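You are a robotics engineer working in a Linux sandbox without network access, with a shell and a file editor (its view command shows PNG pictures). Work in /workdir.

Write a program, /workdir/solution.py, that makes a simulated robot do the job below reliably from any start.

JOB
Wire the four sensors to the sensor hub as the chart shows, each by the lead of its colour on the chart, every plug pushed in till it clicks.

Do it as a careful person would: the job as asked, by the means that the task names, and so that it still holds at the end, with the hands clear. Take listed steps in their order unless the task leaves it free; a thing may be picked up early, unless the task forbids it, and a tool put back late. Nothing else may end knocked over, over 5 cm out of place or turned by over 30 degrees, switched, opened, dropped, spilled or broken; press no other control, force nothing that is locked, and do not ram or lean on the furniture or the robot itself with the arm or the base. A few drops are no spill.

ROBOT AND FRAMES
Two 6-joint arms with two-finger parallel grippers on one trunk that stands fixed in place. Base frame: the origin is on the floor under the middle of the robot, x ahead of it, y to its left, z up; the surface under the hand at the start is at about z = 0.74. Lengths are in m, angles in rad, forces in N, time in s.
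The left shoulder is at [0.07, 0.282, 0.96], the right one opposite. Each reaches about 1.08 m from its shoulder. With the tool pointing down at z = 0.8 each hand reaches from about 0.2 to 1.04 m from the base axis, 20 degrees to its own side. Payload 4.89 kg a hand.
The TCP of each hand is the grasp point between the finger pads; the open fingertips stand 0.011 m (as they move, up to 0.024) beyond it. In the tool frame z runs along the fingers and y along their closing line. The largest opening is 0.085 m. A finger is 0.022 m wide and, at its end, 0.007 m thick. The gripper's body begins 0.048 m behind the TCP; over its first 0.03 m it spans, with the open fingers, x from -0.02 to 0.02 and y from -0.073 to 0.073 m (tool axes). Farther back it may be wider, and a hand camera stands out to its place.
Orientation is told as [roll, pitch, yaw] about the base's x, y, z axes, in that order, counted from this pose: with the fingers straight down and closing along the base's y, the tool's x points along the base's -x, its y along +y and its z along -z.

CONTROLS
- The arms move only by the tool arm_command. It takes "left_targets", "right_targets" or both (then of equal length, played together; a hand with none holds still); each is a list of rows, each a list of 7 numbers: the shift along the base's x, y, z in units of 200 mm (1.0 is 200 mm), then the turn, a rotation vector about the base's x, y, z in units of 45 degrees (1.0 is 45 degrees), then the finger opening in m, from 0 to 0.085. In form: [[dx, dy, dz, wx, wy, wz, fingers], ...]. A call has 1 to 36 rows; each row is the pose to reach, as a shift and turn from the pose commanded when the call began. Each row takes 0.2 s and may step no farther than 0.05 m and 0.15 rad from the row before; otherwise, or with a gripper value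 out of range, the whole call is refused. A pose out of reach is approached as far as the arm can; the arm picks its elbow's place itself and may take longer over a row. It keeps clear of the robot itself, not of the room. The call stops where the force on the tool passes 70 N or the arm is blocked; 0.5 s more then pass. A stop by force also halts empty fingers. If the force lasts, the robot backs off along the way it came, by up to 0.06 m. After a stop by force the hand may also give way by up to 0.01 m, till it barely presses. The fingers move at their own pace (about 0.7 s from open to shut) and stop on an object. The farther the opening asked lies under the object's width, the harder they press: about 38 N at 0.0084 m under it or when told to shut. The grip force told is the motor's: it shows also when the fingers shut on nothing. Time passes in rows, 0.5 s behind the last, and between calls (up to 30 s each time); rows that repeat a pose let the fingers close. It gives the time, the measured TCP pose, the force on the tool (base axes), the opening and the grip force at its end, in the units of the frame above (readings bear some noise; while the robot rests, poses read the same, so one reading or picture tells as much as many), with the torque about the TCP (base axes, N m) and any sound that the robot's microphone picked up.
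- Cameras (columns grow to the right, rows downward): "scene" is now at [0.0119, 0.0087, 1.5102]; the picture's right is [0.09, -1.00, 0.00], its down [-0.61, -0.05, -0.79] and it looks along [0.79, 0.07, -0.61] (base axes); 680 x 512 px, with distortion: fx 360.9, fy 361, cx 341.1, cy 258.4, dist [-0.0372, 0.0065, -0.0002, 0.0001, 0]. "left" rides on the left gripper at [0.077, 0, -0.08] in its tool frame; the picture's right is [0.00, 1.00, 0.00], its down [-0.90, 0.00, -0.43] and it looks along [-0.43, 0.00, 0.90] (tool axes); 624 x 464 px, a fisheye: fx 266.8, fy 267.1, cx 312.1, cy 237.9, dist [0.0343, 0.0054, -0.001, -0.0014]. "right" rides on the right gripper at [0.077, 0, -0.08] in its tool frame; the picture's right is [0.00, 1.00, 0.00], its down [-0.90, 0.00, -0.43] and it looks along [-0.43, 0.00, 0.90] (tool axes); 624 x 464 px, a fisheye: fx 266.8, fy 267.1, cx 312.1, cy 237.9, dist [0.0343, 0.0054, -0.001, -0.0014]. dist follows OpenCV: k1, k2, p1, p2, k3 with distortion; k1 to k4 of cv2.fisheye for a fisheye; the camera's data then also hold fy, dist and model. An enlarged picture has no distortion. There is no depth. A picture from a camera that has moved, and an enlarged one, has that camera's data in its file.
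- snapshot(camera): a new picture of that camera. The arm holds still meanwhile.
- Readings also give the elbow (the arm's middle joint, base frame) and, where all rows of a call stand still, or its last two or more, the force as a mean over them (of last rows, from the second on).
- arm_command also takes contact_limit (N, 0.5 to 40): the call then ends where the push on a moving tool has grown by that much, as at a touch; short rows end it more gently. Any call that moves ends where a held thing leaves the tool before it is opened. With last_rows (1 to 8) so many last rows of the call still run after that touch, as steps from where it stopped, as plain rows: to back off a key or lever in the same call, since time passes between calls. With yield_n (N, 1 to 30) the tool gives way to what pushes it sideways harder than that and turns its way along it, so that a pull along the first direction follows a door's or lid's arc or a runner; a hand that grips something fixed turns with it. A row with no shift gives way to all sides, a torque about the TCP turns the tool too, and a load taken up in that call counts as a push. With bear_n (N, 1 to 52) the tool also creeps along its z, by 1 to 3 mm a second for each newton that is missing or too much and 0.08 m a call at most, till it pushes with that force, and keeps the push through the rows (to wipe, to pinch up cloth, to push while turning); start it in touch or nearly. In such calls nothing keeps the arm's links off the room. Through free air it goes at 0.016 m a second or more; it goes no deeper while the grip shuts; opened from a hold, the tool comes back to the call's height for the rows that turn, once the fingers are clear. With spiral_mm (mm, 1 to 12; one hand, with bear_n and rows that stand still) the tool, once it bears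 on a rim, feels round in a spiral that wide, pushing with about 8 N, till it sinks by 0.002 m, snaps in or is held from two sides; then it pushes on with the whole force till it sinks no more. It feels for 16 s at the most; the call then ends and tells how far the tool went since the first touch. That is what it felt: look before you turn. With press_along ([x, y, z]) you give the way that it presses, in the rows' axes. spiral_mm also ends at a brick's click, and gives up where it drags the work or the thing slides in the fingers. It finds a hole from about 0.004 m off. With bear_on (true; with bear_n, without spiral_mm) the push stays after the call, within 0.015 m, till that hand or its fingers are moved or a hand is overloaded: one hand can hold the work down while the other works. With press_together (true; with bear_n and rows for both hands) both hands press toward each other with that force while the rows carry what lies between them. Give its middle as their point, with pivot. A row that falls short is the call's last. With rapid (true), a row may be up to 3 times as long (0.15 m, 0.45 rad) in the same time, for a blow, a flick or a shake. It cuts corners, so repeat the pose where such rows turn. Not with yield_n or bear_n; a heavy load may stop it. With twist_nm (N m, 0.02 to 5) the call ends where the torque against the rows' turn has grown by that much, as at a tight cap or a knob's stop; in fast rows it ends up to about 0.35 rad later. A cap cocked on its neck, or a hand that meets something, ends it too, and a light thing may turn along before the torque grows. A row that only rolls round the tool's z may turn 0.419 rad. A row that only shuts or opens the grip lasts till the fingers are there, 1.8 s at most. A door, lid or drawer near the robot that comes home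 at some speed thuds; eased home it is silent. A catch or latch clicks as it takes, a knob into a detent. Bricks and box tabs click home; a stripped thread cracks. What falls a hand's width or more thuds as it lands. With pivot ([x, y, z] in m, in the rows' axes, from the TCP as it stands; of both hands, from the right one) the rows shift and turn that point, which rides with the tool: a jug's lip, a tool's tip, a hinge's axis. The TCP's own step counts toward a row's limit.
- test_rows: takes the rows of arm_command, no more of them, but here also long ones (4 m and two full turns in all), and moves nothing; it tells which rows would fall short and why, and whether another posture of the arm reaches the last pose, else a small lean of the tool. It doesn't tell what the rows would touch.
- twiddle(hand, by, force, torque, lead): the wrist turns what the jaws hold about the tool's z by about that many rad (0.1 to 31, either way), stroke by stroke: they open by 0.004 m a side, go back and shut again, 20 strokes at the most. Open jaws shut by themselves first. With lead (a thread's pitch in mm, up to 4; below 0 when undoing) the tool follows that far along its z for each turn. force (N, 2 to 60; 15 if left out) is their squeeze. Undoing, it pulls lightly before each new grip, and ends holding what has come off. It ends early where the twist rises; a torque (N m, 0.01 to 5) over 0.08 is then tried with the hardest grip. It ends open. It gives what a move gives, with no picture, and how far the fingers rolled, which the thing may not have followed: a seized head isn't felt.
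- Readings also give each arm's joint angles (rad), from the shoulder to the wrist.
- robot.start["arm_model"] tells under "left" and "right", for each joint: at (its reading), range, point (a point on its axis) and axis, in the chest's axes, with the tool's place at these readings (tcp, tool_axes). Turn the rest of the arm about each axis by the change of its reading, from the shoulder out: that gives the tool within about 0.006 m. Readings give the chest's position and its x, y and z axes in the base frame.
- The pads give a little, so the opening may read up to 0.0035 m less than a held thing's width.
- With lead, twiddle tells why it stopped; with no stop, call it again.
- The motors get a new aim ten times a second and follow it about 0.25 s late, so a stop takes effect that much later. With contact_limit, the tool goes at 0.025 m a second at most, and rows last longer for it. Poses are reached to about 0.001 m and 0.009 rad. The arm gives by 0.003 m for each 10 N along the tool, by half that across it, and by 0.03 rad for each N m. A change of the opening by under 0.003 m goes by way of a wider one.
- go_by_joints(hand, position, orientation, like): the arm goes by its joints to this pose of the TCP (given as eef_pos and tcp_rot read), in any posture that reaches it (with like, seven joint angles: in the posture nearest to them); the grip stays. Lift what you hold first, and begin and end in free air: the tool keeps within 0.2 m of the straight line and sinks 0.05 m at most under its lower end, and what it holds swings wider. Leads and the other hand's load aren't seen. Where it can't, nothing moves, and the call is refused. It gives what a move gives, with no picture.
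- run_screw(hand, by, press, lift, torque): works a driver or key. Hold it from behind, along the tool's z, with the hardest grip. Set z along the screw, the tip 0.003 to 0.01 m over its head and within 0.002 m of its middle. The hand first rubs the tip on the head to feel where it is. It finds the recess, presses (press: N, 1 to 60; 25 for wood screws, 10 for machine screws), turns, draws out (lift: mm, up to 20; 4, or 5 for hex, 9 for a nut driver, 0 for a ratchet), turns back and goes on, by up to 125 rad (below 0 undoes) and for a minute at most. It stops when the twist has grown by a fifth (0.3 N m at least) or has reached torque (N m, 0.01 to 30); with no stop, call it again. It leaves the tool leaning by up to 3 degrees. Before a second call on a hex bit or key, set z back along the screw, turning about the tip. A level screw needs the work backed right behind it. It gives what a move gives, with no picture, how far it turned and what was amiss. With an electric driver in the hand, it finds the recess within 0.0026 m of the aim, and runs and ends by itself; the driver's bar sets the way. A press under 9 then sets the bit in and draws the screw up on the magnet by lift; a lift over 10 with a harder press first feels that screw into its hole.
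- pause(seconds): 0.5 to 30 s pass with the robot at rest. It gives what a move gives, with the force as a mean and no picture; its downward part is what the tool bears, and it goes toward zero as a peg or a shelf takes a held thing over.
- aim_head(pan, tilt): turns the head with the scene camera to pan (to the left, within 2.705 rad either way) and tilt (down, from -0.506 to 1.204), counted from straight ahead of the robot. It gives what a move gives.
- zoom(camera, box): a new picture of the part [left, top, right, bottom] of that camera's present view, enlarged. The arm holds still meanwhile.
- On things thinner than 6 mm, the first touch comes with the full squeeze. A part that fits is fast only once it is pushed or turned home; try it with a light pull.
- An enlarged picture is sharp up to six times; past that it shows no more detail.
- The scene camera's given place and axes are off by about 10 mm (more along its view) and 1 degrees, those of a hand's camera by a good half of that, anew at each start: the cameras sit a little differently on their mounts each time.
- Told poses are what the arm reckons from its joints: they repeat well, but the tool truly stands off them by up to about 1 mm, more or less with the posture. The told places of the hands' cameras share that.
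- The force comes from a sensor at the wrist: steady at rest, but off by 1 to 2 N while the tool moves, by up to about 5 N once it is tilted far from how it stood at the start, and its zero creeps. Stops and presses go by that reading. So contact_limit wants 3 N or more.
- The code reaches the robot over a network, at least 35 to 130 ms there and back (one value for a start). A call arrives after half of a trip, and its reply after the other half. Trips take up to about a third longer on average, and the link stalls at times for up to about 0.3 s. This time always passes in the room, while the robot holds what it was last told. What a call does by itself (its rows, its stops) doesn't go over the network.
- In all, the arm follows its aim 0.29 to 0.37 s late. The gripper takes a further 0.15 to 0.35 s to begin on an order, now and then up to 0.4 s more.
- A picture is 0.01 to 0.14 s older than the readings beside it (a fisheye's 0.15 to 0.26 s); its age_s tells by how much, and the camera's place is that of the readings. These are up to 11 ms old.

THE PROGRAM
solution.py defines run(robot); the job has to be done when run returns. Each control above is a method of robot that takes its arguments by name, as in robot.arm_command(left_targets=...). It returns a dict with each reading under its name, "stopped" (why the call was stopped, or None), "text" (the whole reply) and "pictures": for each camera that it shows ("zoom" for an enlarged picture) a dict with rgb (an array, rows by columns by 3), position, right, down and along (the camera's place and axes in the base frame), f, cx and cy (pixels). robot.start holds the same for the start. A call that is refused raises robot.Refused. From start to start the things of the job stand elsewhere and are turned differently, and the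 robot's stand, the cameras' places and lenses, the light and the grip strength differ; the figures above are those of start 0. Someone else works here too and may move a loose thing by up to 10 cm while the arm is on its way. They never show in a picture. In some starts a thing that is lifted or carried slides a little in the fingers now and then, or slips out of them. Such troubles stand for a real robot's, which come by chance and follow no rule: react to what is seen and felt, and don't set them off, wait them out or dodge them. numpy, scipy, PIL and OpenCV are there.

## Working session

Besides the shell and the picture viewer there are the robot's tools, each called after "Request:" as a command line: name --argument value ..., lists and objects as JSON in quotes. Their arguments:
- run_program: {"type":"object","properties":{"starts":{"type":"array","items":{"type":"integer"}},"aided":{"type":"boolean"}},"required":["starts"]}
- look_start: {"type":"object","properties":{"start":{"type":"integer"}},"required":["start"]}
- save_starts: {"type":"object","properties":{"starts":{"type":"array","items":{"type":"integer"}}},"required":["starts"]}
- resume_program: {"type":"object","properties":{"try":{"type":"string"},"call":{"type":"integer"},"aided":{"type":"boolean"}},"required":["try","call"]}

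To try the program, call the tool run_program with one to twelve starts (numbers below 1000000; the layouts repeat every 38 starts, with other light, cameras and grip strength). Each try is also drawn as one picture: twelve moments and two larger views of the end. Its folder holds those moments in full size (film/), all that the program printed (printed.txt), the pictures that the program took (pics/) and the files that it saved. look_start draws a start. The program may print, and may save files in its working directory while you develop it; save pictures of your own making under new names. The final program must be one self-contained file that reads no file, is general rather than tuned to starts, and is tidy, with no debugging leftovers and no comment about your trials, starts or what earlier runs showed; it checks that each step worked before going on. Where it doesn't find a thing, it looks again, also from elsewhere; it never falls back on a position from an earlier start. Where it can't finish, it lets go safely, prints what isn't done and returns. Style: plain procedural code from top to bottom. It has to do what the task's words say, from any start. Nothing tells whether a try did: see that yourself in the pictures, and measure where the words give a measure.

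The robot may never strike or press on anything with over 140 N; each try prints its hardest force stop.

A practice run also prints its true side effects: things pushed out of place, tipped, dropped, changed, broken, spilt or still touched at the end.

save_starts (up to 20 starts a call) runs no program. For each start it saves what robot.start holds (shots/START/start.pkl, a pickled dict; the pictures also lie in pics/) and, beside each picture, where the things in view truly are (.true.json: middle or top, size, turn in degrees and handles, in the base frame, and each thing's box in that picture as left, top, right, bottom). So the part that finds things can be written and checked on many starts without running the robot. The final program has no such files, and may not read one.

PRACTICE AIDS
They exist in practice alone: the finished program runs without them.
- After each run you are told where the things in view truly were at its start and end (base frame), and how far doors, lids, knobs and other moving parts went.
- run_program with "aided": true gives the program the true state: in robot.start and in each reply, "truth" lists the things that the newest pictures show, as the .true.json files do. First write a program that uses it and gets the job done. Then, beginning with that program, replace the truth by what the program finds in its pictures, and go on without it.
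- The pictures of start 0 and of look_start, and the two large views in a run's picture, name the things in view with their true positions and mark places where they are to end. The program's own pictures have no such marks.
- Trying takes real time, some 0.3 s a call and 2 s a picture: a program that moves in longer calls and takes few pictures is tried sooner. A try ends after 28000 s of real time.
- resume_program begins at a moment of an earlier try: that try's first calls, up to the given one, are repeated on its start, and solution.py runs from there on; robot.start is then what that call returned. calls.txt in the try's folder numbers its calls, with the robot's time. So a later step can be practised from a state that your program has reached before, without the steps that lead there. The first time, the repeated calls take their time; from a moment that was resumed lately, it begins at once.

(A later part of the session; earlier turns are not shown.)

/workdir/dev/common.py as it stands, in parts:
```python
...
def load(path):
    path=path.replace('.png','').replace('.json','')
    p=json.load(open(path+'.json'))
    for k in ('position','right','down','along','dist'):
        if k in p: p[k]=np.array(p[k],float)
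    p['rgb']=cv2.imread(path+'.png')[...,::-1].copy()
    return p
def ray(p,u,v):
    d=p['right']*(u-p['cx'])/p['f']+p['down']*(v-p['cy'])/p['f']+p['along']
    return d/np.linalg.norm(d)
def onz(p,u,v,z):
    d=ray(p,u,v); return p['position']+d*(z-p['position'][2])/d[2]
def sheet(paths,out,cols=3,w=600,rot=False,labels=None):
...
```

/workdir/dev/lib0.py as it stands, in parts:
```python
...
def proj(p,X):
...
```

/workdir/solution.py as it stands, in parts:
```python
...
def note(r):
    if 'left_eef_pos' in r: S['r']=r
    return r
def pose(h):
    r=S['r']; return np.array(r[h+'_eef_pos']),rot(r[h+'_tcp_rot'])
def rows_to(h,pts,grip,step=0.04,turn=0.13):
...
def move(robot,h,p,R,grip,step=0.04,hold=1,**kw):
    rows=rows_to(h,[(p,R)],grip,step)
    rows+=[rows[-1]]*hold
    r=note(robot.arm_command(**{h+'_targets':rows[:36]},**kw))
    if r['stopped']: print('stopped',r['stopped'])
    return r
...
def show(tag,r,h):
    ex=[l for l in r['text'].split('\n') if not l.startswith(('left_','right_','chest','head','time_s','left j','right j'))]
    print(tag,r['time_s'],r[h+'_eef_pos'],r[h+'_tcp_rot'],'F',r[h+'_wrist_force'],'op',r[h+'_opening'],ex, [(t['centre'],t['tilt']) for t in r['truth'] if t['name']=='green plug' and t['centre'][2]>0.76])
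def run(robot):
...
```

```bash
cd /workdir/dev; head -n 21 ../runs/007_start0/printed.txt | sed 's/the commanded pose now lies on the row.s line, as far along as the tool got//; s/the force on the tool changed by as much as was asked/LIM/'; python3 -c "
from common import *
fs=sorted(glob.glob('../runs/007_start0/pics/*zoom.png'))[-2:]
print(fs)
sheet(fs,'../v/a.png',2,800)
"
```

```text
push 50.2 [0.791, 0.1946, 0.8116] [0.002, -0.244, 0.0] F [-13.6, 2.3, -0.3] op 0.0152 ['heard: snap'] [([0.8, 0.195, 0.793], 89)]
['stopped', 'text', 'time_s', 'chest position', 'chest axes', 'head pan, tilt', 'heard', 'truth', 'pictures']
pull 0.000 51.5 [0.7907, 0.195, 0.8109] [-0.001, -0.269, -0.005] F [-9.4, -0.5, -2.0] op 0.0152 [] [([0.8, 0.195, 0.793], 91)]
pull 0.002 52.7 [0.7907, 0.1946, 0.8109] [0.0, -0.267, 0.005] F [-3.0, 0.8, -6.2] op 0.0152 [] [([0.8, 0.195, 0.793], 91)]
pull 0.004 54.0 [0.7898, 0.1948, 0.811] [0.0, -0.262, -0.003] F [8.7, -0.1, -9.8] op 0.0152 [] [([0.799, 0.195, 0.793], 90)]
pull 0.006 55.2 [0.7825, 0.1947, 0.8118] [0.002, -0.253, -0.002] F [-0.2, 1.6, -12.5] op 0.0152 ['heard: pop'] [([0.792, 0.195, 0.794], 90)]
pull 0.008 56.4 [0.7824, 0.1945, 0.8116] [0.0, -0.26, 0.005] F [-1.3, 2.4, -12.7] op 0.0152 [] [([0.792, 0.195, 0.793], 90)]
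pull 0.010 57.7 [0.7808, 0.1944, 0.8142] [0.002, -0.272, -0.003] F [1.1, 0.3, -10.8] op 0.0152 [] [([0.79, 0.194, 0.796], 86)]
pull 0.012 58.9 [0.778, 0.1944, 0.8144] [-0.002, -0.266, -0.005] F [0.0, -0.4, -1.0] op 0.0152 [] [([0.787, 0.194, 0.795], 83)]
pull 0.016 60.1 [0.7744, 0.1941, 0.8114] [-0.002, -0.265, 0.004] F [-0.3, -0.2, -0.7] op 0.0152 [] [([0.784, 0.194, 0.793], 83)]
stopped stopped in row 2 (left hand): LIM; 
push [0, 0.002, 0] 62.9 [0.7821, 0.1966, 0.8117] [0.002, -0.245, -0.005] F [-3.3, -0.3, -0.8] op 0.0152 ["stopped in row 2 (left hand): LIM; "] [([0.791, 0.197, 0.793], 82)]
 out 64.1 [0.7731, 0.1967, 0.8115] [-0.005, -0.26, -0.004] F [0.5, -0.2, -1.4] op 0.0152 [] [([0.782, 0.197, 0.793], 83)]
stopped stopped in row 2 (left hand): LIM; 
push [0, 0.003, 0] 66.8 [0.7822, 0.1972, 0.8115] [0.007, -0.246, 0.004] F [-4.1, -0.4, 0.0] op 0.0152 ["stopped in row 2 (left hand): LIM; "] [([0.791, 0.197, 0.793], 82)]
 out 68.0 [0.7733, 0.1973, 0.8117] [-0.002, -0.255, -0.003] F [0.3, -0.7, -1.5] op 0.0152 [] [([0.782, 0.198, 0.793], 82)]
stopped stopped in row 2 (left hand): LIM; 
push [0, 0.0045, 0] 70.8 [0.7818, 0.1984, 0.8125] [0.0, -0.246, -0.007] F [-2.8, -0.5, -1.7] op 0.0152 ["stopped in row 2 (left hand): LIM; "] [([0.791, 0.198, 0.793], 82)]
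 out 72.0 [0.7731, 0.1989, 0.8112] [0.002, -0.264, 0.002] F [0.3, -0.2, -1.5] op 0.0152 [] [([0.782, 0.199, 0.793], 83)]
push [0, 0, 0.003] 75.0 [0.7896, 0.1948, 0.8147] [-0.005, -0.248, -0.004] F [-15.7, 1.5, 1.0] op 0.0152 ['heard: snap'] [([0.799, 0.195, 0.796], 82)]
 out 76.2 [0.7774, 0.1945, 0.8153] [0.002, -0.272, 0.0] F [-0.3, -0.8, -1.5] op 0.0152 ['heard: pop'] [([0.787, 0.194, 0.797], 83)]
['../runs/007_start0/pics/107_zoom.png', '../runs/007_start0/pics/111_zoom.png']
```

View /workdir/v/a.png

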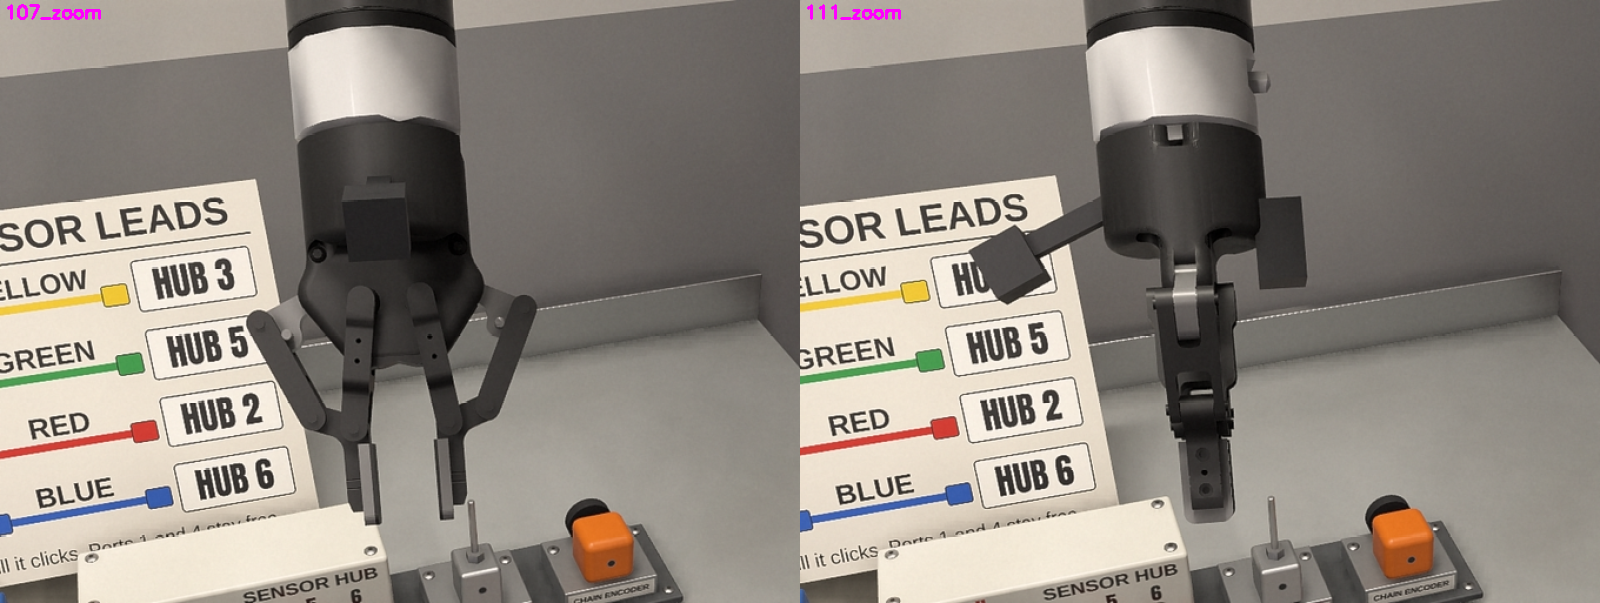

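```bash
cd /workdir/dev; cat > prof.py <<'E'
from common import *
exec(open('lib0.py').read())
p=load('../runs/006_start0/pics/039_zoom')
c=np.array([0.710,0.0797,0.812])
gx=np.arange(-0.035,0.035,0.00005); gz=np.arange(0.015,-0.015,-0.00005)
X,Z=np.meshgrid(gx,gz)
uv=proj(p,c+np.stack([X,0*X,Z],-1)).astype(np.float32)
im=cv2.remap(p['rgb'],uv[...,0],uv[...,1],cv2.INTER_CUBIC)[...,::-1].copy()
im=(255*(im/255.)**0.7).astype(np.uint8)
p=load('../runs/005_start0/pics/035_zoom')
c=np.array([0.763,0.155,0.748]); a=np.array([np.cos(np.radians(-72)),np.sin(np.radians(-72)),0]); e=p['position']-c; s=np.cross(a,e); s/=np.linalg.norm(s)
uv=proj(p,c+X[...,None]*a+Z[...,None]*s).astype(np.float32)
im2=cv2.remap(p['rgb'],uv[...,0],uv[...,1],cv2.INTER_CUBIC)[...,::-1].copy()
print(np.dot(a,e)/np.linalg.norm(e),np.linalg.norm(e), np.linalg.norm(load('../runs/006_start0/pics/039_zoom')['position']-[0.710,0.0797,0.812]))
im=np.vstack([im,im2])
for k in range(0,1400,100): cv2.line(im,(k,590),(k,610),(0,0,255),1)
cv2.imwrite('../v/a.png',im)
E
python3 prof.py; python3 - <<'E'
exec(open('tri.py').read().split("X={}")[0])
from common import *
def C(n,x,y):
    t=1484/3; return n,623-(x%t)*624/t,463-(y%t)*624/t
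def pic(n): return load(D+'%03d_left'%n)
for k,o in {'rod':[C(21,197,58),C(25,223,603)],'chartBL':[C(29,25,1212),C(34,212,1590)]}.items():
    f=lambda x:np.concatenate([proj(pic(n),x)-[u,v] for n,u,v in o])
    r=least_squares(f,[0.83,pic(o[0][0])['position'][1],0.79]); print(k,r.x,r.fun)
p=load('../runs/004_start0/pics/003_zoom'); d=ray(p,237,168); print(p['position']+d*(0.832-p['position'][0])/d[0])
p=load('../runs/004_start0/pics/005_zoom'); print(onz(p,300,470,0.74),onz(p,600,488,0.74))
E
```

```text
-0.16726560942689916 0.3188120606250649 0.2450699083935031
rod [ 0.83542371 -0.19581757  0.87325414] [ 0.49007176 -0.10656563 -0.44368624  0.11769762]
chartBL [0.9084914  0.31990935 0.83684055] [-3.22686227 -4.12757621 -1.0051418   4.87480151]
[ 0.832      -0.19539089  0.88020674]
[0.57062625 0.02799    0.74      ] [ 0.57292856 -0.105582    0.74      ]
```

View /workdir/v/a.png

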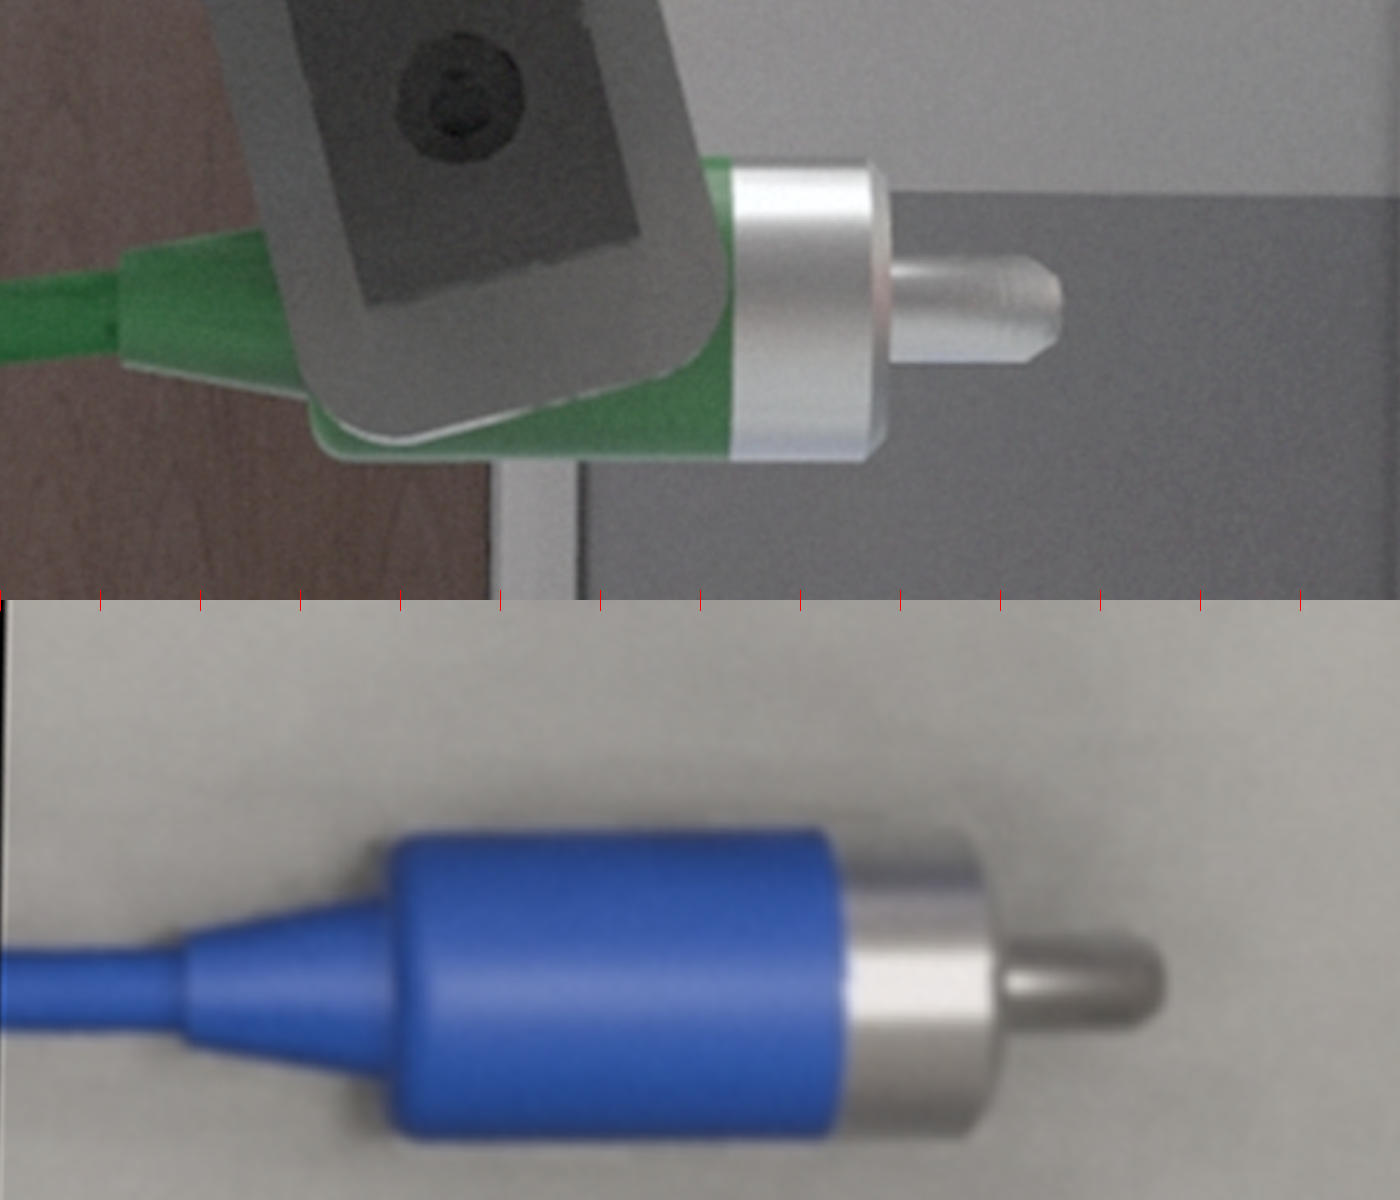

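```bash
cd /workdir/dev; cat > col.py <<'E'
from common import *
exec(open('lib0.py').read())
res={}
for i in range(38):
    s=pickle.load(open(f'../shots/{i}/start.pkl','rb'))
    for cam in ('scene','left','right'):
        p=s['pictures'][cam]; img=p['rgb'].astype(np.float32)
        mx,mn=img.max(2),img.min(2)
        g=img[(mx-mn<0.3*mx)&(mx>50)&(mx<240)]
        gain=1/np.median(g/g.mean(1,keepdims=True),0)
        res.setdefault('gain',[]).append(gain)
        hsv=cv2.cvtColor(img*gain.astype(np.float32)/255,cv2.COLOR_RGB2HSV)
        for t in json.load(open(f'../shots/{i}/pics/000_{cam}.true.json'))['things']:
            if 'plug' in t['name']:
                l,tp,r,b=t['box']; h=hsv[tp:b,l:r].reshape(-1,3)
                if len(h)<100: continue
                h=h[np.argsort(-h[:,1])[:max(5,len(h)//15)]]
                h[:,0]=(h[:,0]+60)%360-60
                res.setdefault(t['name']+cam[0].replace('l','r'),[]).append(np.median(h,0))
for k,v in sorted(res.items()): print(k,len(v),'\n',np.percentile(v,[1,5,50,95,99],axis=0).T.round(2))
E
python3 col.py
```

```text
Traceback (most recent call last):
  File "/workdir/dev/col.py", line 15, in <module>
    l,tp,r,b=t['box']; h=hsv[tp:b,l:r].reshape(-1,3)
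             ~^^^^^^^
KeyError: 'box'
```

```bash
cd /workdir/dev; sed -i "s/if 'plug' in t\['name'\]:/if 'plug' in t['name'] and 'box' in t:/" col.py; python3 col.py
```

```text
blue plugr 149 
 [[219.58 220.62 222.15 223.66 224.22]
 [  0.58   0.6    0.66   0.69   0.7 ]
 [  0.48   0.52   0.7    0.9    0.95]]
blue plugs 26 
 [[221.86 221.92 223.05 223.87 224.28]
 [  0.6    0.62   0.65   0.68   0.7 ]
 [  0.32   0.35   0.46   0.61   0.66]]
gain 114 
 [[0.9  0.92 0.97 1.03 1.08]
 [0.98 0.98 1.   1.01 1.02]
 [0.94 0.97 1.03 1.09 1.12]]
green plugr 152 
 [[130.01 130.39 131.9  133.73 134.66]
 [  0.48   0.5    0.55   0.59   0.61]
 [  0.41   0.47   0.59   0.73   0.78]]
green plugs 33 
 [[128.08 128.45 131.68 134.73 156.32]
 [  0.46   0.48   0.52   0.57   0.6 ]
 [  0.24   0.27   0.37   0.51   0.53]]
red plugr 148 
 [[1.45 1.76 2.56 3.36 3.67]
 [0.62 0.64 0.69 0.75 0.77]
 [0.52 0.57 0.71 0.87 0.89]]
red plugs 19 
 [[0.88 1.56 2.8  3.89 3.9 ]
 [0.62 0.63 0.7  0.74 0.77]
 [0.27 0.27 0.48 0.63 0.64]]
yellow plugr 152 
 [[35.2  46.35 48.82 55.91 60.05]
 [ 0.53  0.57  0.73  0.8   0.84]
 [ 0.66  0.74  0.87  0.97  1.01]]
yellow plugs 33 
 [[35.64 45.06 46.48 47.47 47.58]
 [ 0.65  0.66  0.73  0.77  0.8 ]
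 [ 0.41  0.46  0.66  0.8   0.83]]
```

```bash
cd /workdir/dev; cat > p1.py <<'E'
"""Wire the four sensors to the sensor hub as the chart shows.

The head camera finds the rail, reads the chart and surveys the leads.  Each hand camera is calibrated on the hub's
ports and then guides its hand: it measures the plug on the table, the plug in the fingers and the socket.
Lengths are in m and angles in rad.
"""
import cv2
import numpy as np
from scipy.optimize import least_squares, linear_sum_assignment
from scipy.spatial.transform import Rotation

# ---------------------------------------------------------------------------------------------------- the things

TABLE_Z = 0.74
UP = np.array([0.0, 0.0, 1.0])
HUES = {"red": (2, 11), "yellow": (50, 14), "green": (132, 25), "blue": (222, 14), "orange": (24, 9)}
COLOURS = ("red", "yellow", "green", "blue")

# Rail frame: the origin lies between hub ports 3 and 4, x runs into the sockets, y to the left and z up.
SOCKET_HEIGHT = 0.054
PORTS = {"hub %d" % (k + 1): 0.09 - 0.036 * k for k in range(6)}
SENSORS = {"feed eye": 0.31, "mark sensor": 0.195, "heat probe": -0.195, "chain encoder": -0.31}
SOCKETS = {**PORTS, **SENSORS}
PORT_RADIUS, HOLE_RADIUS = 0.0103, 0.00315
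FIXTURES = [  # boxes in the rail frame: lower and upper corner
    ((-0.012, -0.375, -0.06), (0.11, 0.375, -0.046)),  # base plate
    ((0.0, -0.123, -0.06), (0.10, 0.123, 0.05)),  # hub
    ((-0.001, 0.15, -0.06), (0.08, 0.355, -0.022)),  # left sensor blocks
    ((-0.001, -0.355, -0.06), (0.08, -0.15, -0.022)),  # right sensor blocks
    ((0.0, 0.296, -0.06), (0.05, 0.324, 0.036)),  # feed eye
    ((0.0, 0.179, -0.06), (0.08, 0.211, 0.044)),  # mark sensor
    ((0.0, -0.213, -0.06), (0.04, -0.177, 0.034)),  # heat probe
    ((0.014, -0.2, -0.06), (0.024, -0.19, 0.088)),  # its rod
    ((0.0, -0.337, -0.06), (0.08, -0.283, 0.034)),  # chain encoder
    ((0.08, -0.45, -0.06), (0.4, 0.45, 0.4)),  # the room that the chart may take
]

# Plug: places along its axis, from the middle of the coloured barrel toward the pin.
BARREL_RADIUS, BARREL_END, COLLAR_END, PIN_END, RELIEF_END = 0.0078, 0.011, 0.019, 0.0283, -0.021
LYING_Z = 0.008

# ---------------------------------------------------------------------------------------------------- the robot

SIDE = {"left": 1.0, "right": -1.0}
TOOL_DOWN = np.diag([-1.0, 1.0, -1.0])
CAMERA_PLACE = np.array([0.077, 0.0, -0.08])
CAMERA_AXES = np.array([[0.0, 1.0, 0.0], [-0.9025, 0.0, -0.4307], [-0.4307, 0.0, 0.9025]])  # right, down, along
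WIDE_OPEN = 0.085


# ---------------------------------------------------------------------------------------------------- geometry

def unit(v):
    return v / np.linalg.norm(v, axis=-1, keepdims=True)


def dot(a, b):
    return np.sum(a * b, axis=-1, keepdims=True)


def wrap(angle):
    return (angle + np.pi) % (2 * np.pi) - np.pi


def direction(heading, rise=0.0):
    heading, rise = np.broadcast_arrays(heading, rise)
    return np.stack([np.cos(heading) * np.cos(rise), np.sin(heading) * np.cos(rise), np.sin(rise)], -1)


def heading_of(v):
    return np.arctan2(v[1], v[0])


def tool_axes(heading, lean=0.0, roll=0.0):
    """The tool's axes when it faces `heading`, leans back toward its camera and then rolls about the heading."""
    return Rotation.from_euler("yxz", [-lean, roll, heading]).as_matrix() @ TOOL_DOWN


def rail_axes(rail):
    return Rotation.from_euler("z", rail[3]).as_matrix()


def from_rail(rail, points):
    return rail[:3] + np.asarray(points, float) @ rail_axes(rail).T


def to_rail(rail, points):
    return (np.asarray(points, float) - rail[:3]) @ rail_axes(rail)


def socket_place(rail, socket):
    return from_rail(rail, [0.0, SOCKETS[socket], 0.0])


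def table_height(rail):
    return rail[2] - SOCKET_HEIGHT


# ---------------------------------------------------------------------------------------------------- moving

def take_note(job, reply):
    """Keep the newest readings, and remember it when a plug was heard leaving its socket."""
    job["now"] = reply
    if "pop" in str(reply.get("heard", "")):
        job["popped"] = True
    return reply


def hand_pose(job, hand):
    turn = Rotation.from_euler("xyz", job["now"][hand + "_tcp_rot"]).as_matrix()
    return np.array(job["now"][hand + "_eef_pos"], float), turn @ TOOL_DOWN


def arm_heading(hand, point):
    """The heading of the arm's plane when its wrist stands over `point`."""
    out = point[:2] - [0.06, 0.42 * SIDE[hand]]
    return heading_of(out) + SIDE[hand] * np.arcsin(0.133 / max(np.linalg.norm(out), 0.2))


def tool_angles(hand, position, axes):
    """Roll, pitch and yaw of the tool, the yaw counted so that it never passes the wrist's end stop."""
    roll, pitch, yaw = Rotation.from_matrix(axes @ TOOL_DOWN).as_euler("xyz")
    heading = arm_heading(hand, position - 0.242 * axes[:, 2])
    return np.array([roll, pitch, heading + wrap(yaw - heading)])


def in_reach(hand, position, axes):
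    wrist = position - 0.242 * axes[:, 2]
    heading = arm_heading(hand, wrist)
    last_link = unit(np.cross(axes[:, 2], direction(heading + np.pi / 2)))
    shoulder = np.array([0.06, 0.42 * SIDE[hand], 0.96]) - 0.133 * SIDE[hand] * direction(heading + np.pi / 2)
    stretch = np.linalg.norm(wrist - 0.1 * last_link - shoulder)
    return 0.25 < stretch < 0.8 and abs(tool_angles(hand, position, axes)[2] - heading) < 2.95


def path_poses(hand, start, path, step):
    """The poses of single rows along straight lines through the poses of `path`."""
    poses = []
    for (p0, r0), (p1, r1) in zip([start] + path, path):
        a0, a1 = tool_angles(hand, p0, r0), tool_angles(hand, p1, r1)
        count = int(max(np.linalg.norm(p1 - p0) / step, np.linalg.norm(a1 - a0) / 0.125)) + 1
        for share in np.arange(1, count + 1) / count:
            poses.append((p0 + share * (p1 - p0), Rotation.from_euler("xyz", a0 + share * (a1 - a0)).as_matrix() @ TOOL_DOWN))
    return poses


def rows_for(start, poses, opening):
    return [[*map(float, (p - start[0]) / 0.2), *map(float, Rotation.from_matrix(r @ start[1].T).as_rotvec() / (np.pi / 4)),
             float(opening)] for p, r in poses]


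def move(job, hand, path, opening, step=0.045, rest=0, **options):
    """Take a hand through the poses of `path` and rest there for some rows.  Tells whether nothing stopped it."""
    start = hand_pose(job, hand)
    poses = path_poses(hand, start, list(path), step)
    poses += poses[-1:] * rest
    for first in range(0, len(poses), 24):
        part = poses[first:first + 24]
        reply = take_note(job, job["robot"].arm_command(**{hand + "_targets": rows_for(start, part, opening)}, **options))
        if reply["stopped"]:
            return False
        start = part[-1]
    return True


def park(job, hand):
    """Take an empty hand up and out to its own side, clear of the table and of the head camera's view."""
    position, axes = hand_pose(job, hand)
    home = np.array([0.42, 0.5 * SIDE[hand], 1.03])
    if np.linalg.norm(position - home) > 0.02:
        raised = np.array([position[0] - 0.02, position[1], max(position[2], 0.9)])
        move(job, hand, [(raised, axes), (home, tool_axes(0.0))], job["now"][hand + "_opening"].__class__(min(WIDE_OPEN, max(0.03, job["now"][hand + "_opening"]))))


# ---------------------------------------------------------------------------------------------------- pictures

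def project(picture, points):
    """Pixel coordinates of points of the base frame."""
    offset = np.asarray(points, float) - picture["position"]
    x, y, z = offset @ picture["right"], offset @ picture["down"], offset @ picture["along"]
    if picture.get("model") == "fisheye":
        radius = np.hypot(x, y) + 1e-12
        angle = np.arctan2(radius, z)
        scale = angle * (1 + sum(k * angle ** (2 * n + 2) for n, k in enumerate(picture["dist"]))) / radius
    else:
        scale = 1 / np.maximum(z, 1e-3)
        if "dist" in picture:
            square = (x * x + y * y) * scale ** 2
            scale = scale * (1 + picture["dist"][0] * square + picture["dist"][1] * square ** 2)
    return np.stack([picture["cx"] + picture["f"] * x * scale, picture["cy"] + picture.get("fy", picture["f"]) * y * scale], -1)


def on_plane(picture, pixel, point, normal):
    """Where the ray through a pixel of an enlarged picture meets a plane."""
    pixel = np.asarray(pixel, float)
    ray = (picture["along"] + picture["right"] * (pixel[..., :1] - picture["cx"]) / picture["f"]
           + picture["down"] * (pixel[..., 1:] - picture["cy"]) / picture["f"])
    return picture["position"] + ray * ((point - picture["position"]) @ normal) / dot(ray, normal)


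def sample(picture, image, points, outside=0.0):
    """The values of `image`, which is laid out like `picture`, at points of the base frame."""
    pixels = project(picture, points).astype(np.float32)
    flat = pixels.reshape(-1, 2)
    padded = np.resize(flat, (-(-len(flat) // 512), 512, 2))
    values = cv2.remap(image, padded, None, cv2.INTER_LINEAR, borderValue=(outside,) * 3)
    return values.reshape(-1, *image.shape[2:])[:len(flat)].reshape(pixels.shape[:-1] + image.shape[2:])


def grid(origin, across, down, columns, rows):
    return origin + np.asarray(columns)[None, :, None] * across + np.asarray(rows)[:, None, None] * down


def corrected(picture, fix):
    """The picture with its camera shifted and turned on its mount by `fix`."""
    axes = np.array([picture["right"], picture["down"], picture["along"]]).T
    right, down, along = (axes @ Rotation.from_rotvec(fix[3:]).as_matrix()).T
    return dict(picture, position=picture["position"] + axes @ fix[:3], right=right, down=down, along=along)


def add_colours(picture):
    """Add white-balanced planes: `grey`, and for each hue its strength (`tint`) and where it clearly is (`mask`)."""
    image = cv2.GaussianBlur(picture["rgb"].astype(np.float32), (0, 0), 0.7)
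    pixels = image[::3, ::3].reshape(-1, 3)
    neutral = pixels[(np.ptp(pixels, axis=1) < 0.3 * pixels.max(1)) & (pixels.max(1) > 30) & (pixels.max(1) < 245)]
    if len(neutral) > 100:
        image /= np.median(neutral / neutral.mean(1, keepdims=True), 0)
    hue, saturation, value = cv2.split(cv2.cvtColor(image, cv2.COLOR_RGB2HSV))
    strength = np.maximum(value * (saturation - 0.1) - 1.5, 0)
    picture["grey"] = image.mean(2)
    picture["tint"], picture["mask"] = {}, {}
    for name, (middle, width) in HUES.items():
        off = np.abs((hue - middle + 180) % 360 - 180)
        picture["tint"][name] = strength * (off < width * 1.2)
        picture["mask"][name] = ((off < width) & (saturation > 0.36) & (strength > 4)).astype(np.float32)
    return picture


def camera_now(job, camera):
    """The data of a camera where it now stands, without a picture."""
    if camera == "scene":
        return job["head"]
    position, axes = hand_pose(job, camera)
    right, down, along = CAMERA_AXES @ axes.T
    return dict(job["robot"].start["pictures"][camera], position=position + axes @ CAMERA_PLACE, right=right, down=down, along=along)


def look(job, camera, points, least=50):
    """An enlarged picture that shows the given points."""
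    view = camera_now(job, camera)
    pixels = project(corrected(view, job["fix"][camera]), np.reshape(points, (-1, 3)))
    size = np.array(view["rgb"].shape[1::-1])
    half = np.clip(np.ptp(pixels, axis=0) / 2, least, size / 2 - 1)
    middle = np.clip((pixels.min(0) + pixels.max(0)) / 2, half, size - 1 - half)
    box = [int(v) for v in (*(middle - half), *(middle + half))]
    told = job["robot"].zoom(camera=camera, box=box)["pictures"]["zoom"]
    picture = add_colours(corrected(told, job["fix"][camera]))
    picture["told"] = {key: value for key, value in told.items() if key != "rgb"}
    return picture


def look_around(job, camera, point, radius):
    view = camera_now(job, camera)
    sight = unit(point - view["position"])
    across = unit(np.cross(view["down"], sight))
    down = np.cross(sight, across)
    return look(job, camera, point + radius * np.array([across, -across, down, -down]))


def camera_pose(target, heading, lean, elevation, distance):
    """The tool pose whose camera sees `target` from that far, down the given elevation, along the heading."""
    axes = tool_axes(heading, lean)
    return target - distance * direction(heading, -elevation) - axes @ CAMERA_PLACE, axes


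def peak(scores):
    """Column and row of the highest score, to a fraction of a cell."""
    row, column = np.unravel_index(np.argmax(scores), scores.shape)
    place = []
    for line, k in ((scores[row], column), (scores[:, column], row)):
        bend = line[k - 1] - 2 * line[k] + line[k + 1] if 0 < k < len(line) - 1 else 0
        place.append(k + (0.5 * (line[k - 1] - line[k + 1]) / bend if bend < 0 else 0))
    return np.array(place)


# ---------------------------------------------------------------------------------------------------- the rail

def guess_rails(picture):
    """Rough poses of the rail, best first, from pairs of an orange and a blue block that stand the right way apart."""
    xs, ys = np.arange(0.6, 1.15, 0.004), np.arange(-0.7, 0.7, 0.004)
    points = grid(np.array([0, 0, TABLE_Z + 0.07]), np.array([1.0, 0, 0]), np.array([0, 1.0, 0]), xs, ys)
    blocks = {}
    for colour in ("orange", "blue"):
        density = cv2.GaussianBlur(sample(picture, picture["mask"][colour], points), (0, 0), (3.0))
        tops = (density == cv2.dilate(density, np.ones((15, 15), np.uint8))) & (density > 0.3)
        blocks[colour] = list(zip(points[tops], density[tops]))
    guesses = []
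    for right, right_density in blocks["orange"]:
        for left, left_density in blocks["blue"]:
            span = SENSORS["mark sensor"] - SENSORS["chain encoder"]
            misfit, yaw = abs(np.linalg.norm(left - right) - span), wrap(heading_of(left - right) - np.pi / 2)
            if misfit < 0.06 and abs(yaw) < 0.7:
                middle = right - (left - right) * SENSORS["chain encoder"] / span - 0.02 * direction(yaw)
                guesses.append((10 * misfit - right_density - left_density, [*middle[:2], TABLE_Z + SOCKET_HEIGHT, yaw]))
    return [np.array(rail) for _, rail in sorted(guesses)]


def face_points(rail, middle, half_width, half_height, cell):
    """A grid on the plane of the sockets around `middle`, as seen from the front."""
    columns, rows = round(half_width / cell), round(half_height / cell)
    return grid(middle, -rail_axes(rail)[:, 1], -UP, np.arange(-columns, columns + 1) * cell, np.arange(-rows, rows + 1) * cell)


def find_circle(picture, rail, middle, radius, reach):
    """The pixel at the middle of a dark disc with a light rim that lies near `middle` on the face, or None."""
    width = 0.0002 + 0.035 * radius
    cell = width * 0.6
    size = round((radius + 4 * width) / cell)
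    points = face_points(rail, middle, reach + size * cell, reach + size * cell, cell)
    patch = np.log(sample(picture, picture["grey"], points, np.nan) + 15)
    if np.isnan(patch).mean() > 0.5:
        return None
    patch = np.nan_to_num(patch, nan=float(np.nanmin(patch)))
    x, y = np.meshgrid(*[np.arange(-size, size + 1) * cell] * 2)
    rim, core = (np.exp(-0.5 * ((np.hypot(x, y) - radius - side * 1.3 * width) / width) ** 2) for side in (1, -1))
    sector = np.floor((np.arctan2(y, x) + np.pi / 8) / (np.pi / 4)) % 8
    answers = []
    for k in range(8):
        kernel = rim * (sector == k) / rim[sector == k].sum() - core * (sector == k) / core[sector == k].sum()
        answers.append(cv2.filter2D(patch, -1, kernel.astype(np.float32))[size:-size, size:-size])
    answers = np.sort(answers, axis=0)
    all_round = answers[:4].mean(0)
    if all_round.max() < 0.05:
        return None
    column, row = peak(answers.mean(0) - 0.5 * (all_round < 0.5 * all_round.max())) + size
    return project(picture, points[0, 0] + column * (points[0, 1] - points[0, 0]) + row * (points[1, 0] - points[0, 0]))


def find_ports(picture, rail, doubt):
    """The pixels of the hub's six ports, by name, when the rail stands within `doubt` of the given pose."""
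    x, y = np.meshgrid(np.arange(-112, 113), np.arange(-12, 18))
    pattern = np.min([np.hypot(x + 1000 * place, y) for place in PORTS.values()], axis=0) > 1000 * PORT_RADIUS
    pattern = cv2.GaussianBlur(pattern.astype(np.float32), (0, 0), 1.0)
    best = (0.5, None)
    for depth in np.arange(-doubt, doubt + 1e-6, 0.005):
        for turn in (-0.04, -0.02, 0.0, 0.02, 0.04):
            trial = np.r_[from_rail(rail, [depth, 0, 0]), rail[3] + turn]
            points = face_points(trial, trial[:3], 0.115 + doubt, 0.025 + 1.5 * doubt, 0.001)
            scores = cv2.matchTemplate(sample(picture, picture["grey"], points), pattern, cv2.TM_CCOEFF_NORMED)
            if scores.max() > best[0]:
                row, column = np.unravel_index(np.argmax(scores), scores.shape)
                best = (scores.max(), np.r_[points[row + 12, column + 112], trial[3]])
    if best[1] is None:
        return {}
    found = {port: find_circle(picture, best[1], socket_place(best[1], port), PORT_RADIUS, 0.005) for port in PORTS}
    return {port: pixel for port, pixel in found.items() if pixel is not None}


def fit_rail(sightings, rail, rail_doubt, mount_doubt):
    """The rail's pose and the camera's error on its mount that explain sightings (camera data, socket, pixel)."""
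    def misses(x):
        result = []
        for told, socket, pixel in sightings:
            place = socket_place(x[:4], socket)
            result.extend((project(corrected(told, x[4:]), place) - pixel) * np.linalg.norm(place - told["position"]) / told["f"])
        return np.array(result)

    def residuals(x):
        scaled = misses(x) / 0.0003
        return np.r_[scaled / (1 + scaled ** 2 / 4) ** 0.25, (x[:4] - rail) / rail_doubt, x[4:] / np.repeat(mount_doubt, 3)]

    x = least_squares(residuals, np.r_[rail, np.zeros(6)], x_scale=0.01).x
    return x[:4], x[4:], np.percentile(np.abs(misses(x)), 90)


def hub_points(rail, margin):
    return from_rail(rail, [[0, y * (0.11 + margin), z * (0.03 + margin)] for y in (-1, 1) for z in (-1, 1)])


def find_rail(job):
    """Find the rail with the head camera, turning the head if need be.  Gives the picture of the hub."""
    for pan, tilt in ((0.0, 0.72), (0.3, 0.65), (-0.3, 0.65), (0.0, 0.55), (0.0, 0.85)):
        take_note(job, job["robot"].aim_head(pan=pan, tilt=tilt))
        take_note(job, job["robot"].pause(seconds=0.5))
        job["head"] = job["robot"].snapshot(camera="scene")["pictures"]["scene"]
        for guess in guess_rails(add_colours(dict(job["head"])))[:3]:
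            picture = look(job, "scene", hub_points(guess, 0.05))
            ports = find_ports(picture, guess, 0.035)
            if len(ports) == len(PORTS):
                job["head sightings"] = [(picture["told"], port, pixel) for port, pixel in ports.items()]
                job["rail"]["scene"], _, miss = fit_rail(job["head sightings"], guess, [0.1, 0.1, 1e-4, 0.02], [1e-5, 1e-5])
                if miss < 0.002:
                    return picture
    return None


def calibrate_hand(job, hand):
    """Look at the sockets from several sides, to learn where the rail stands and how the hand's camera sits."""
    side = SIDE[hand]
    outer = "feed eye" if hand == "left" else "chain encoder"
    rail = prior = job["rail"]["scene"].copy()
    sightings, doubt = [], 0.04
    views = [(None, -0.1, 0.6, 0.29), (None, -0.65, 0.4, 0.22), (outer, 0.0, 0.6, 0.2), (None, 0.5, 0.65, 0.24),
             (None, -0.2, 0.95, 0.22), (None, -0.35, 0.55, 0.32), (None, 0.2, 0.5, 0.26), (outer, -0.3, 0.7, 0.18)]
    good = 0
    for socket, turn, elevation, distance in views:
        target = socket_place(rail, socket) if socket else rail[:3]
        pose = camera_pose(target, rail[3] + side * turn, np.pi / 2 - 0.42 - elevation, elevation, distance)
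        if not in_reach(hand, *pose) or (doubt > 0.02 and distance < 0.25):
            continue
        move(job, hand, [pose], WIDE_OPEN, rest=2)
        if socket:
            picture = look_around(job, hand, target, 0.03)
            found = {socket: find_circle(picture, rail, target, HOLE_RADIUS, 0.01)}
        else:
            picture = look(job, hand, hub_points(rail, doubt * 0.7))
            found = find_ports(picture, rail, doubt)
        found = [(picture["told"], name, pixel) for name, pixel in found.items() if pixel is not None]
        if len(found) >= (1 if socket else 5):
            fitted, fix, miss = fit_rail(sightings + found, prior, [0.05, 0.05, 0.0015, 0.05], [0.004, 0.008])
            if miss < 0.0012:
                sightings, rail, job["fix"][hand], doubt, good = sightings + found, fitted, fix, 0.015, good + 1
        if good == 5:
            break
    job["rail"][hand] = rail
    park(job, hand)
    return good >= 3

E
cat > dbg1.py <<'E'

def run(robot):
    job = {"robot": robot, "now": robot.start, "rail": {}, "popped": False, "fix": {c: np.zeros(6) for c in ("scene", "left", "right")}}
    np.set_printoptions(precision=4, suppress=True, linewidth=200)
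    for h in SIDE: park(job, h)
    hub = find_rail(job)
    print('scene', job['rail']['scene'])
    global fit_rail
    _f = fit_rail
    def fit_rail(*a):
        r = _f(*a); print('  fit', len(a[0]), r[0], r[1], round(r[2]*1000,2)); return r
    for h in SIDE:
        print(h, calibrate_hand(job, h), job['now']['time_s'])
    rail = (job['rail']['left'] + job['rail']['right']) / 2
    job['rail']['scene'], job['fix']['scene'], m = fit_rail(job['head sightings'], rail, [1e-4]*4, [0.008, 0.012])
    look(job, 'scene', from_rail(rail, [[0.1, y, z] for y in (-0.35, 0.35) for z in (0.0, 0.3)]))
    for y in (-0.25, 0.25):
        look(job, 'scene', from_rail(rail, [[x, y + dy, -0.054] for x in (0.03, -0.3) for dy in (-0.3, 0.3)]))
    import pickle
    pickle.dump({k: job[k] for k in ('rail', 'fix')}, open('job.pkl', 'wb'))
    T = [t for t in robot.start['truth'] if 'plug' in t['name']]
    for h, t in (('left', T[-1]), ('right', T[1])):
        c = np.array(t['centre']); hd = np.radians(t['yaw'] + 90); hd = hd if np.sin(hd) * SIDE[h] < 0 else hd + np.pi
        move(job, h, [camera_pose(c, hd, 0.1, 1.5, 0.2)], 0.03, rest=2)
        look_around(job, h, c, 0.09)
        move(job, h, [(c + [0, 0, 0.12], tool_axes(hd, 0.2))], 0.03, rest=2)
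        look_around(job, h, c, 0.05)
        park(job, h)
E
cat p1.py dbg1.py > ../solution.py; cat > t1.py <<'E'
exec(open('p1.py').read())
import pickle
for i in range(38):
    s=pickle.load(open(f'../shots/{i}/start.pkl','rb'))
    p=add_colours(s['pictures']['scene']); g=guess_rails(p)
    T=np.array([t['centre'] for t in json.load(open(f'../shots/{i}/pics/000_scene.true.json'))['things'] if 'plug' in t['name']]) if (json:=__import__('json')) else 0
    print(i,len(g),g[0].round(3) if g else None, to_rail(g[0],T)[:,0].round(3) if g else '')
print(in_reach('left',np.array([0.7492,-0.2183,0.93]),tool_axes(0,0.2)),in_reach('left',np.array([0.78,0,0.98]),tool_axes(-0.5,0)))
E
python3 t1.py
```

```text
0 5 [ 0.81   0.002  0.794 -0.008] [-0.2   -0.151 -0.19  -0.144 -0.139 -0.09  -0.086 -0.049]
1 1 [0.852 0.112 0.794 0.   ] [-0.201 -0.161 -0.164 -0.125 -0.075 -0.028 -0.101 -0.056]
2 2 [ 0.876  0.059  0.794 -0.103] [-0.163 -0.12  -0.221 -0.188 -0.089 -0.041 -0.092 -0.043]
3 1 [ 0.811  0.103  0.794 -0.024] [-0.188 -0.137 -0.197 -0.152 -0.15  -0.109 -0.066 -0.029]
4 1 [ 0.829 -0.094  0.794 -0.016] [-0.155 -0.118 -0.171 -0.121 -0.037  0.001 -0.066 -0.029]
5 1 [ 0.823  0.026  0.794 -0.024] [-0.211 -0.165 -0.207 -0.163 -0.121 -0.073 -0.12  -0.071]
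6 3 [ 0.811  0.062  0.794 -0.13 ] [-0.19  -0.143 -0.196 -0.149 -0.042 -0.01  -0.104 -0.055]
7 1 [ 0.816 -0.114  0.794  0.04 ] [-0.181 -0.134 -0.185 -0.141 -0.09  -0.057 -0.064 -0.022]
8 3 [ 0.833 -0.037  0.794 -0.12 ] [-0.188 -0.141 -0.241 -0.175 -0.101 -0.054 -0.123 -0.088]
9 2 [ 0.824 -0.008  0.794  0.   ] [-0.196 -0.147 -0.186 -0.137 -0.057 -0.032 -0.087 -0.057]
10 1 [ 0.817  0.002  0.794 -0.016] [-0.071 -0.022 -0.185 -0.138 -0.093 -0.044 -0.089 -0.04 ]
11 3 [ 0.814  0.073  0.794 -0.032] [-0.201 -0.154 -0.187 -0.138 -0.104 -0.058 -0.121 -0.075]
12 1 [ 0.803  0.059  0.794 -0.024] [-0.187 -0.119 -0.177 -0.13  -0.079 -0.036 -0.088 -0.04 ]
13 3 [ 0.82  -0.01   0.794 -0.04 ] [-0.19  -0.141 -0.21  -0.166 -0.082 -0.045 -0.091 -0.048]
14 1 [ 0.781 -0.005  0.794 -0.017] [-0.153 -0.105 -0.148 -0.115 -0.096 -0.05  -0.049 -0.   ]
15 3 [ 0.806 -0.008  0.794 -0.032] [-0.172 -0.124 -0.19  -0.151 -0.058 -0.01  -0.094 -0.05 ]
16 2 [ 0.87   0.047  0.794 -0.008] [-0.192 -0.144 -0.2   -0.153 -0.077 -0.047 -0.163 -0.115]
17 2 [0.842 0.004 0.794 0.008] [-0.207 -0.16  -0.215 -0.172 -0.129 -0.081 -0.114 -0.065]
18 2 [ 0.815  0.021  0.794 -0.024] [-0.172 -0.13  -0.192 -0.155 -0.073 -0.032 -0.095 -0.061]
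19 3 [ 0.866  0.051  0.794 -0.008] [-0.196 -0.158 -0.196 -0.147 -0.096 -0.047 -0.121 -0.072]
20 2 [ 0.807  0.059  0.794 -0.024] [-0.17  -0.123 -0.166 -0.134 -0.076 -0.027 -0.065 -0.016]
21 2 [ 0.819  0.067  0.794 -0.049] [-0.204 -0.166 -0.205 -0.165 -0.1   -0.057 -0.124 -0.078]
22 2 [ 0.816 -0.016  0.794  0.   ] [-0.215 -0.168 -0.19  -0.15  -0.088 -0.052 -0.083 -0.047]
23 1 [0.788 0.004 0.794 0.   ] [-0.166 -0.128 -0.166 -0.125 -0.085 -0.044 -0.056 -0.01 ]
24 3 [ 0.909 -0.108  0.794 -0.118] [-0.227 -0.152 -0.227 -0.198 -0.136 -0.095 -0.16  -0.116]
25 1 [ 0.797  0.074  0.794 -0.058] [-0.145 -0.108 -0.17  -0.122 -0.056 -0.008 -0.076 -0.027]
26 2 [ 0.881 -0.081  0.794 -0.12 ] [-0.216 -0.179 -0.193 -0.163 -0.089 -0.05  -0.117 -0.092]
27 1 [ 0.819 -0.023  0.794 -0.049] [-0.184 -0.139 -0.201 -0.172 -0.122 -0.089 -0.074 -0.037]
28 2 [ 0.854  0.001  0.794 -0.031] [-0.228 -0.189 -0.23  -0.169 -0.107 -0.075 -0.11  -0.091]
29 2 [ 0.865 -0.074  0.794 -0.016] [-0.194 -0.145 -0.203 -0.156 -0.072 -0.035 -0.083 -0.034]
30 1 [ 0.821 -0.052  0.794 -0.056] [-0.201 -0.154 -0.211 -0.176 -0.078 -0.03  -0.087 -0.053]
31 1 [ 0.79   0.057  0.794 -0.008] [-0.173 -0.125 -0.174 -0.128 -0.076 -0.028 -0.069 -0.034]
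32 2 [ 0.862  0.043  0.794 -0.008] [-0.197 -0.15  -0.16  -0.114 -0.078 -0.061 -0.079 -0.038]
33 1 [ 0.777  0.027  0.794 -0.017] [-0.165 -0.12  -0.143 -0.096 -0.022  0.01  -0.082 -0.048]
34 1 [ 0.815 -0.093  0.794 -0.049] [-0.187 -0.153 -0.18  -0.132 -0.075 -0.03  -0.081 -0.049]
35 2 [ 0.825  0.002  0.794 -0.016] [-0.201 -0.154 -0.202 -0.153 -0.084 -0.039 -0.105 -0.056]
36 4 [ 0.834  0.004  0.794 -0.072] [-0.221 -0.173 -0.217 -0.171 -0.083 -0.059 -0.101 -0.056]
37 2 [ 0.841  0.016  0.794 -0.016] [-0.211 -0.161 -0.223 -0.175 -0.093 -0.054 -0.089 -0.048]
False True
```

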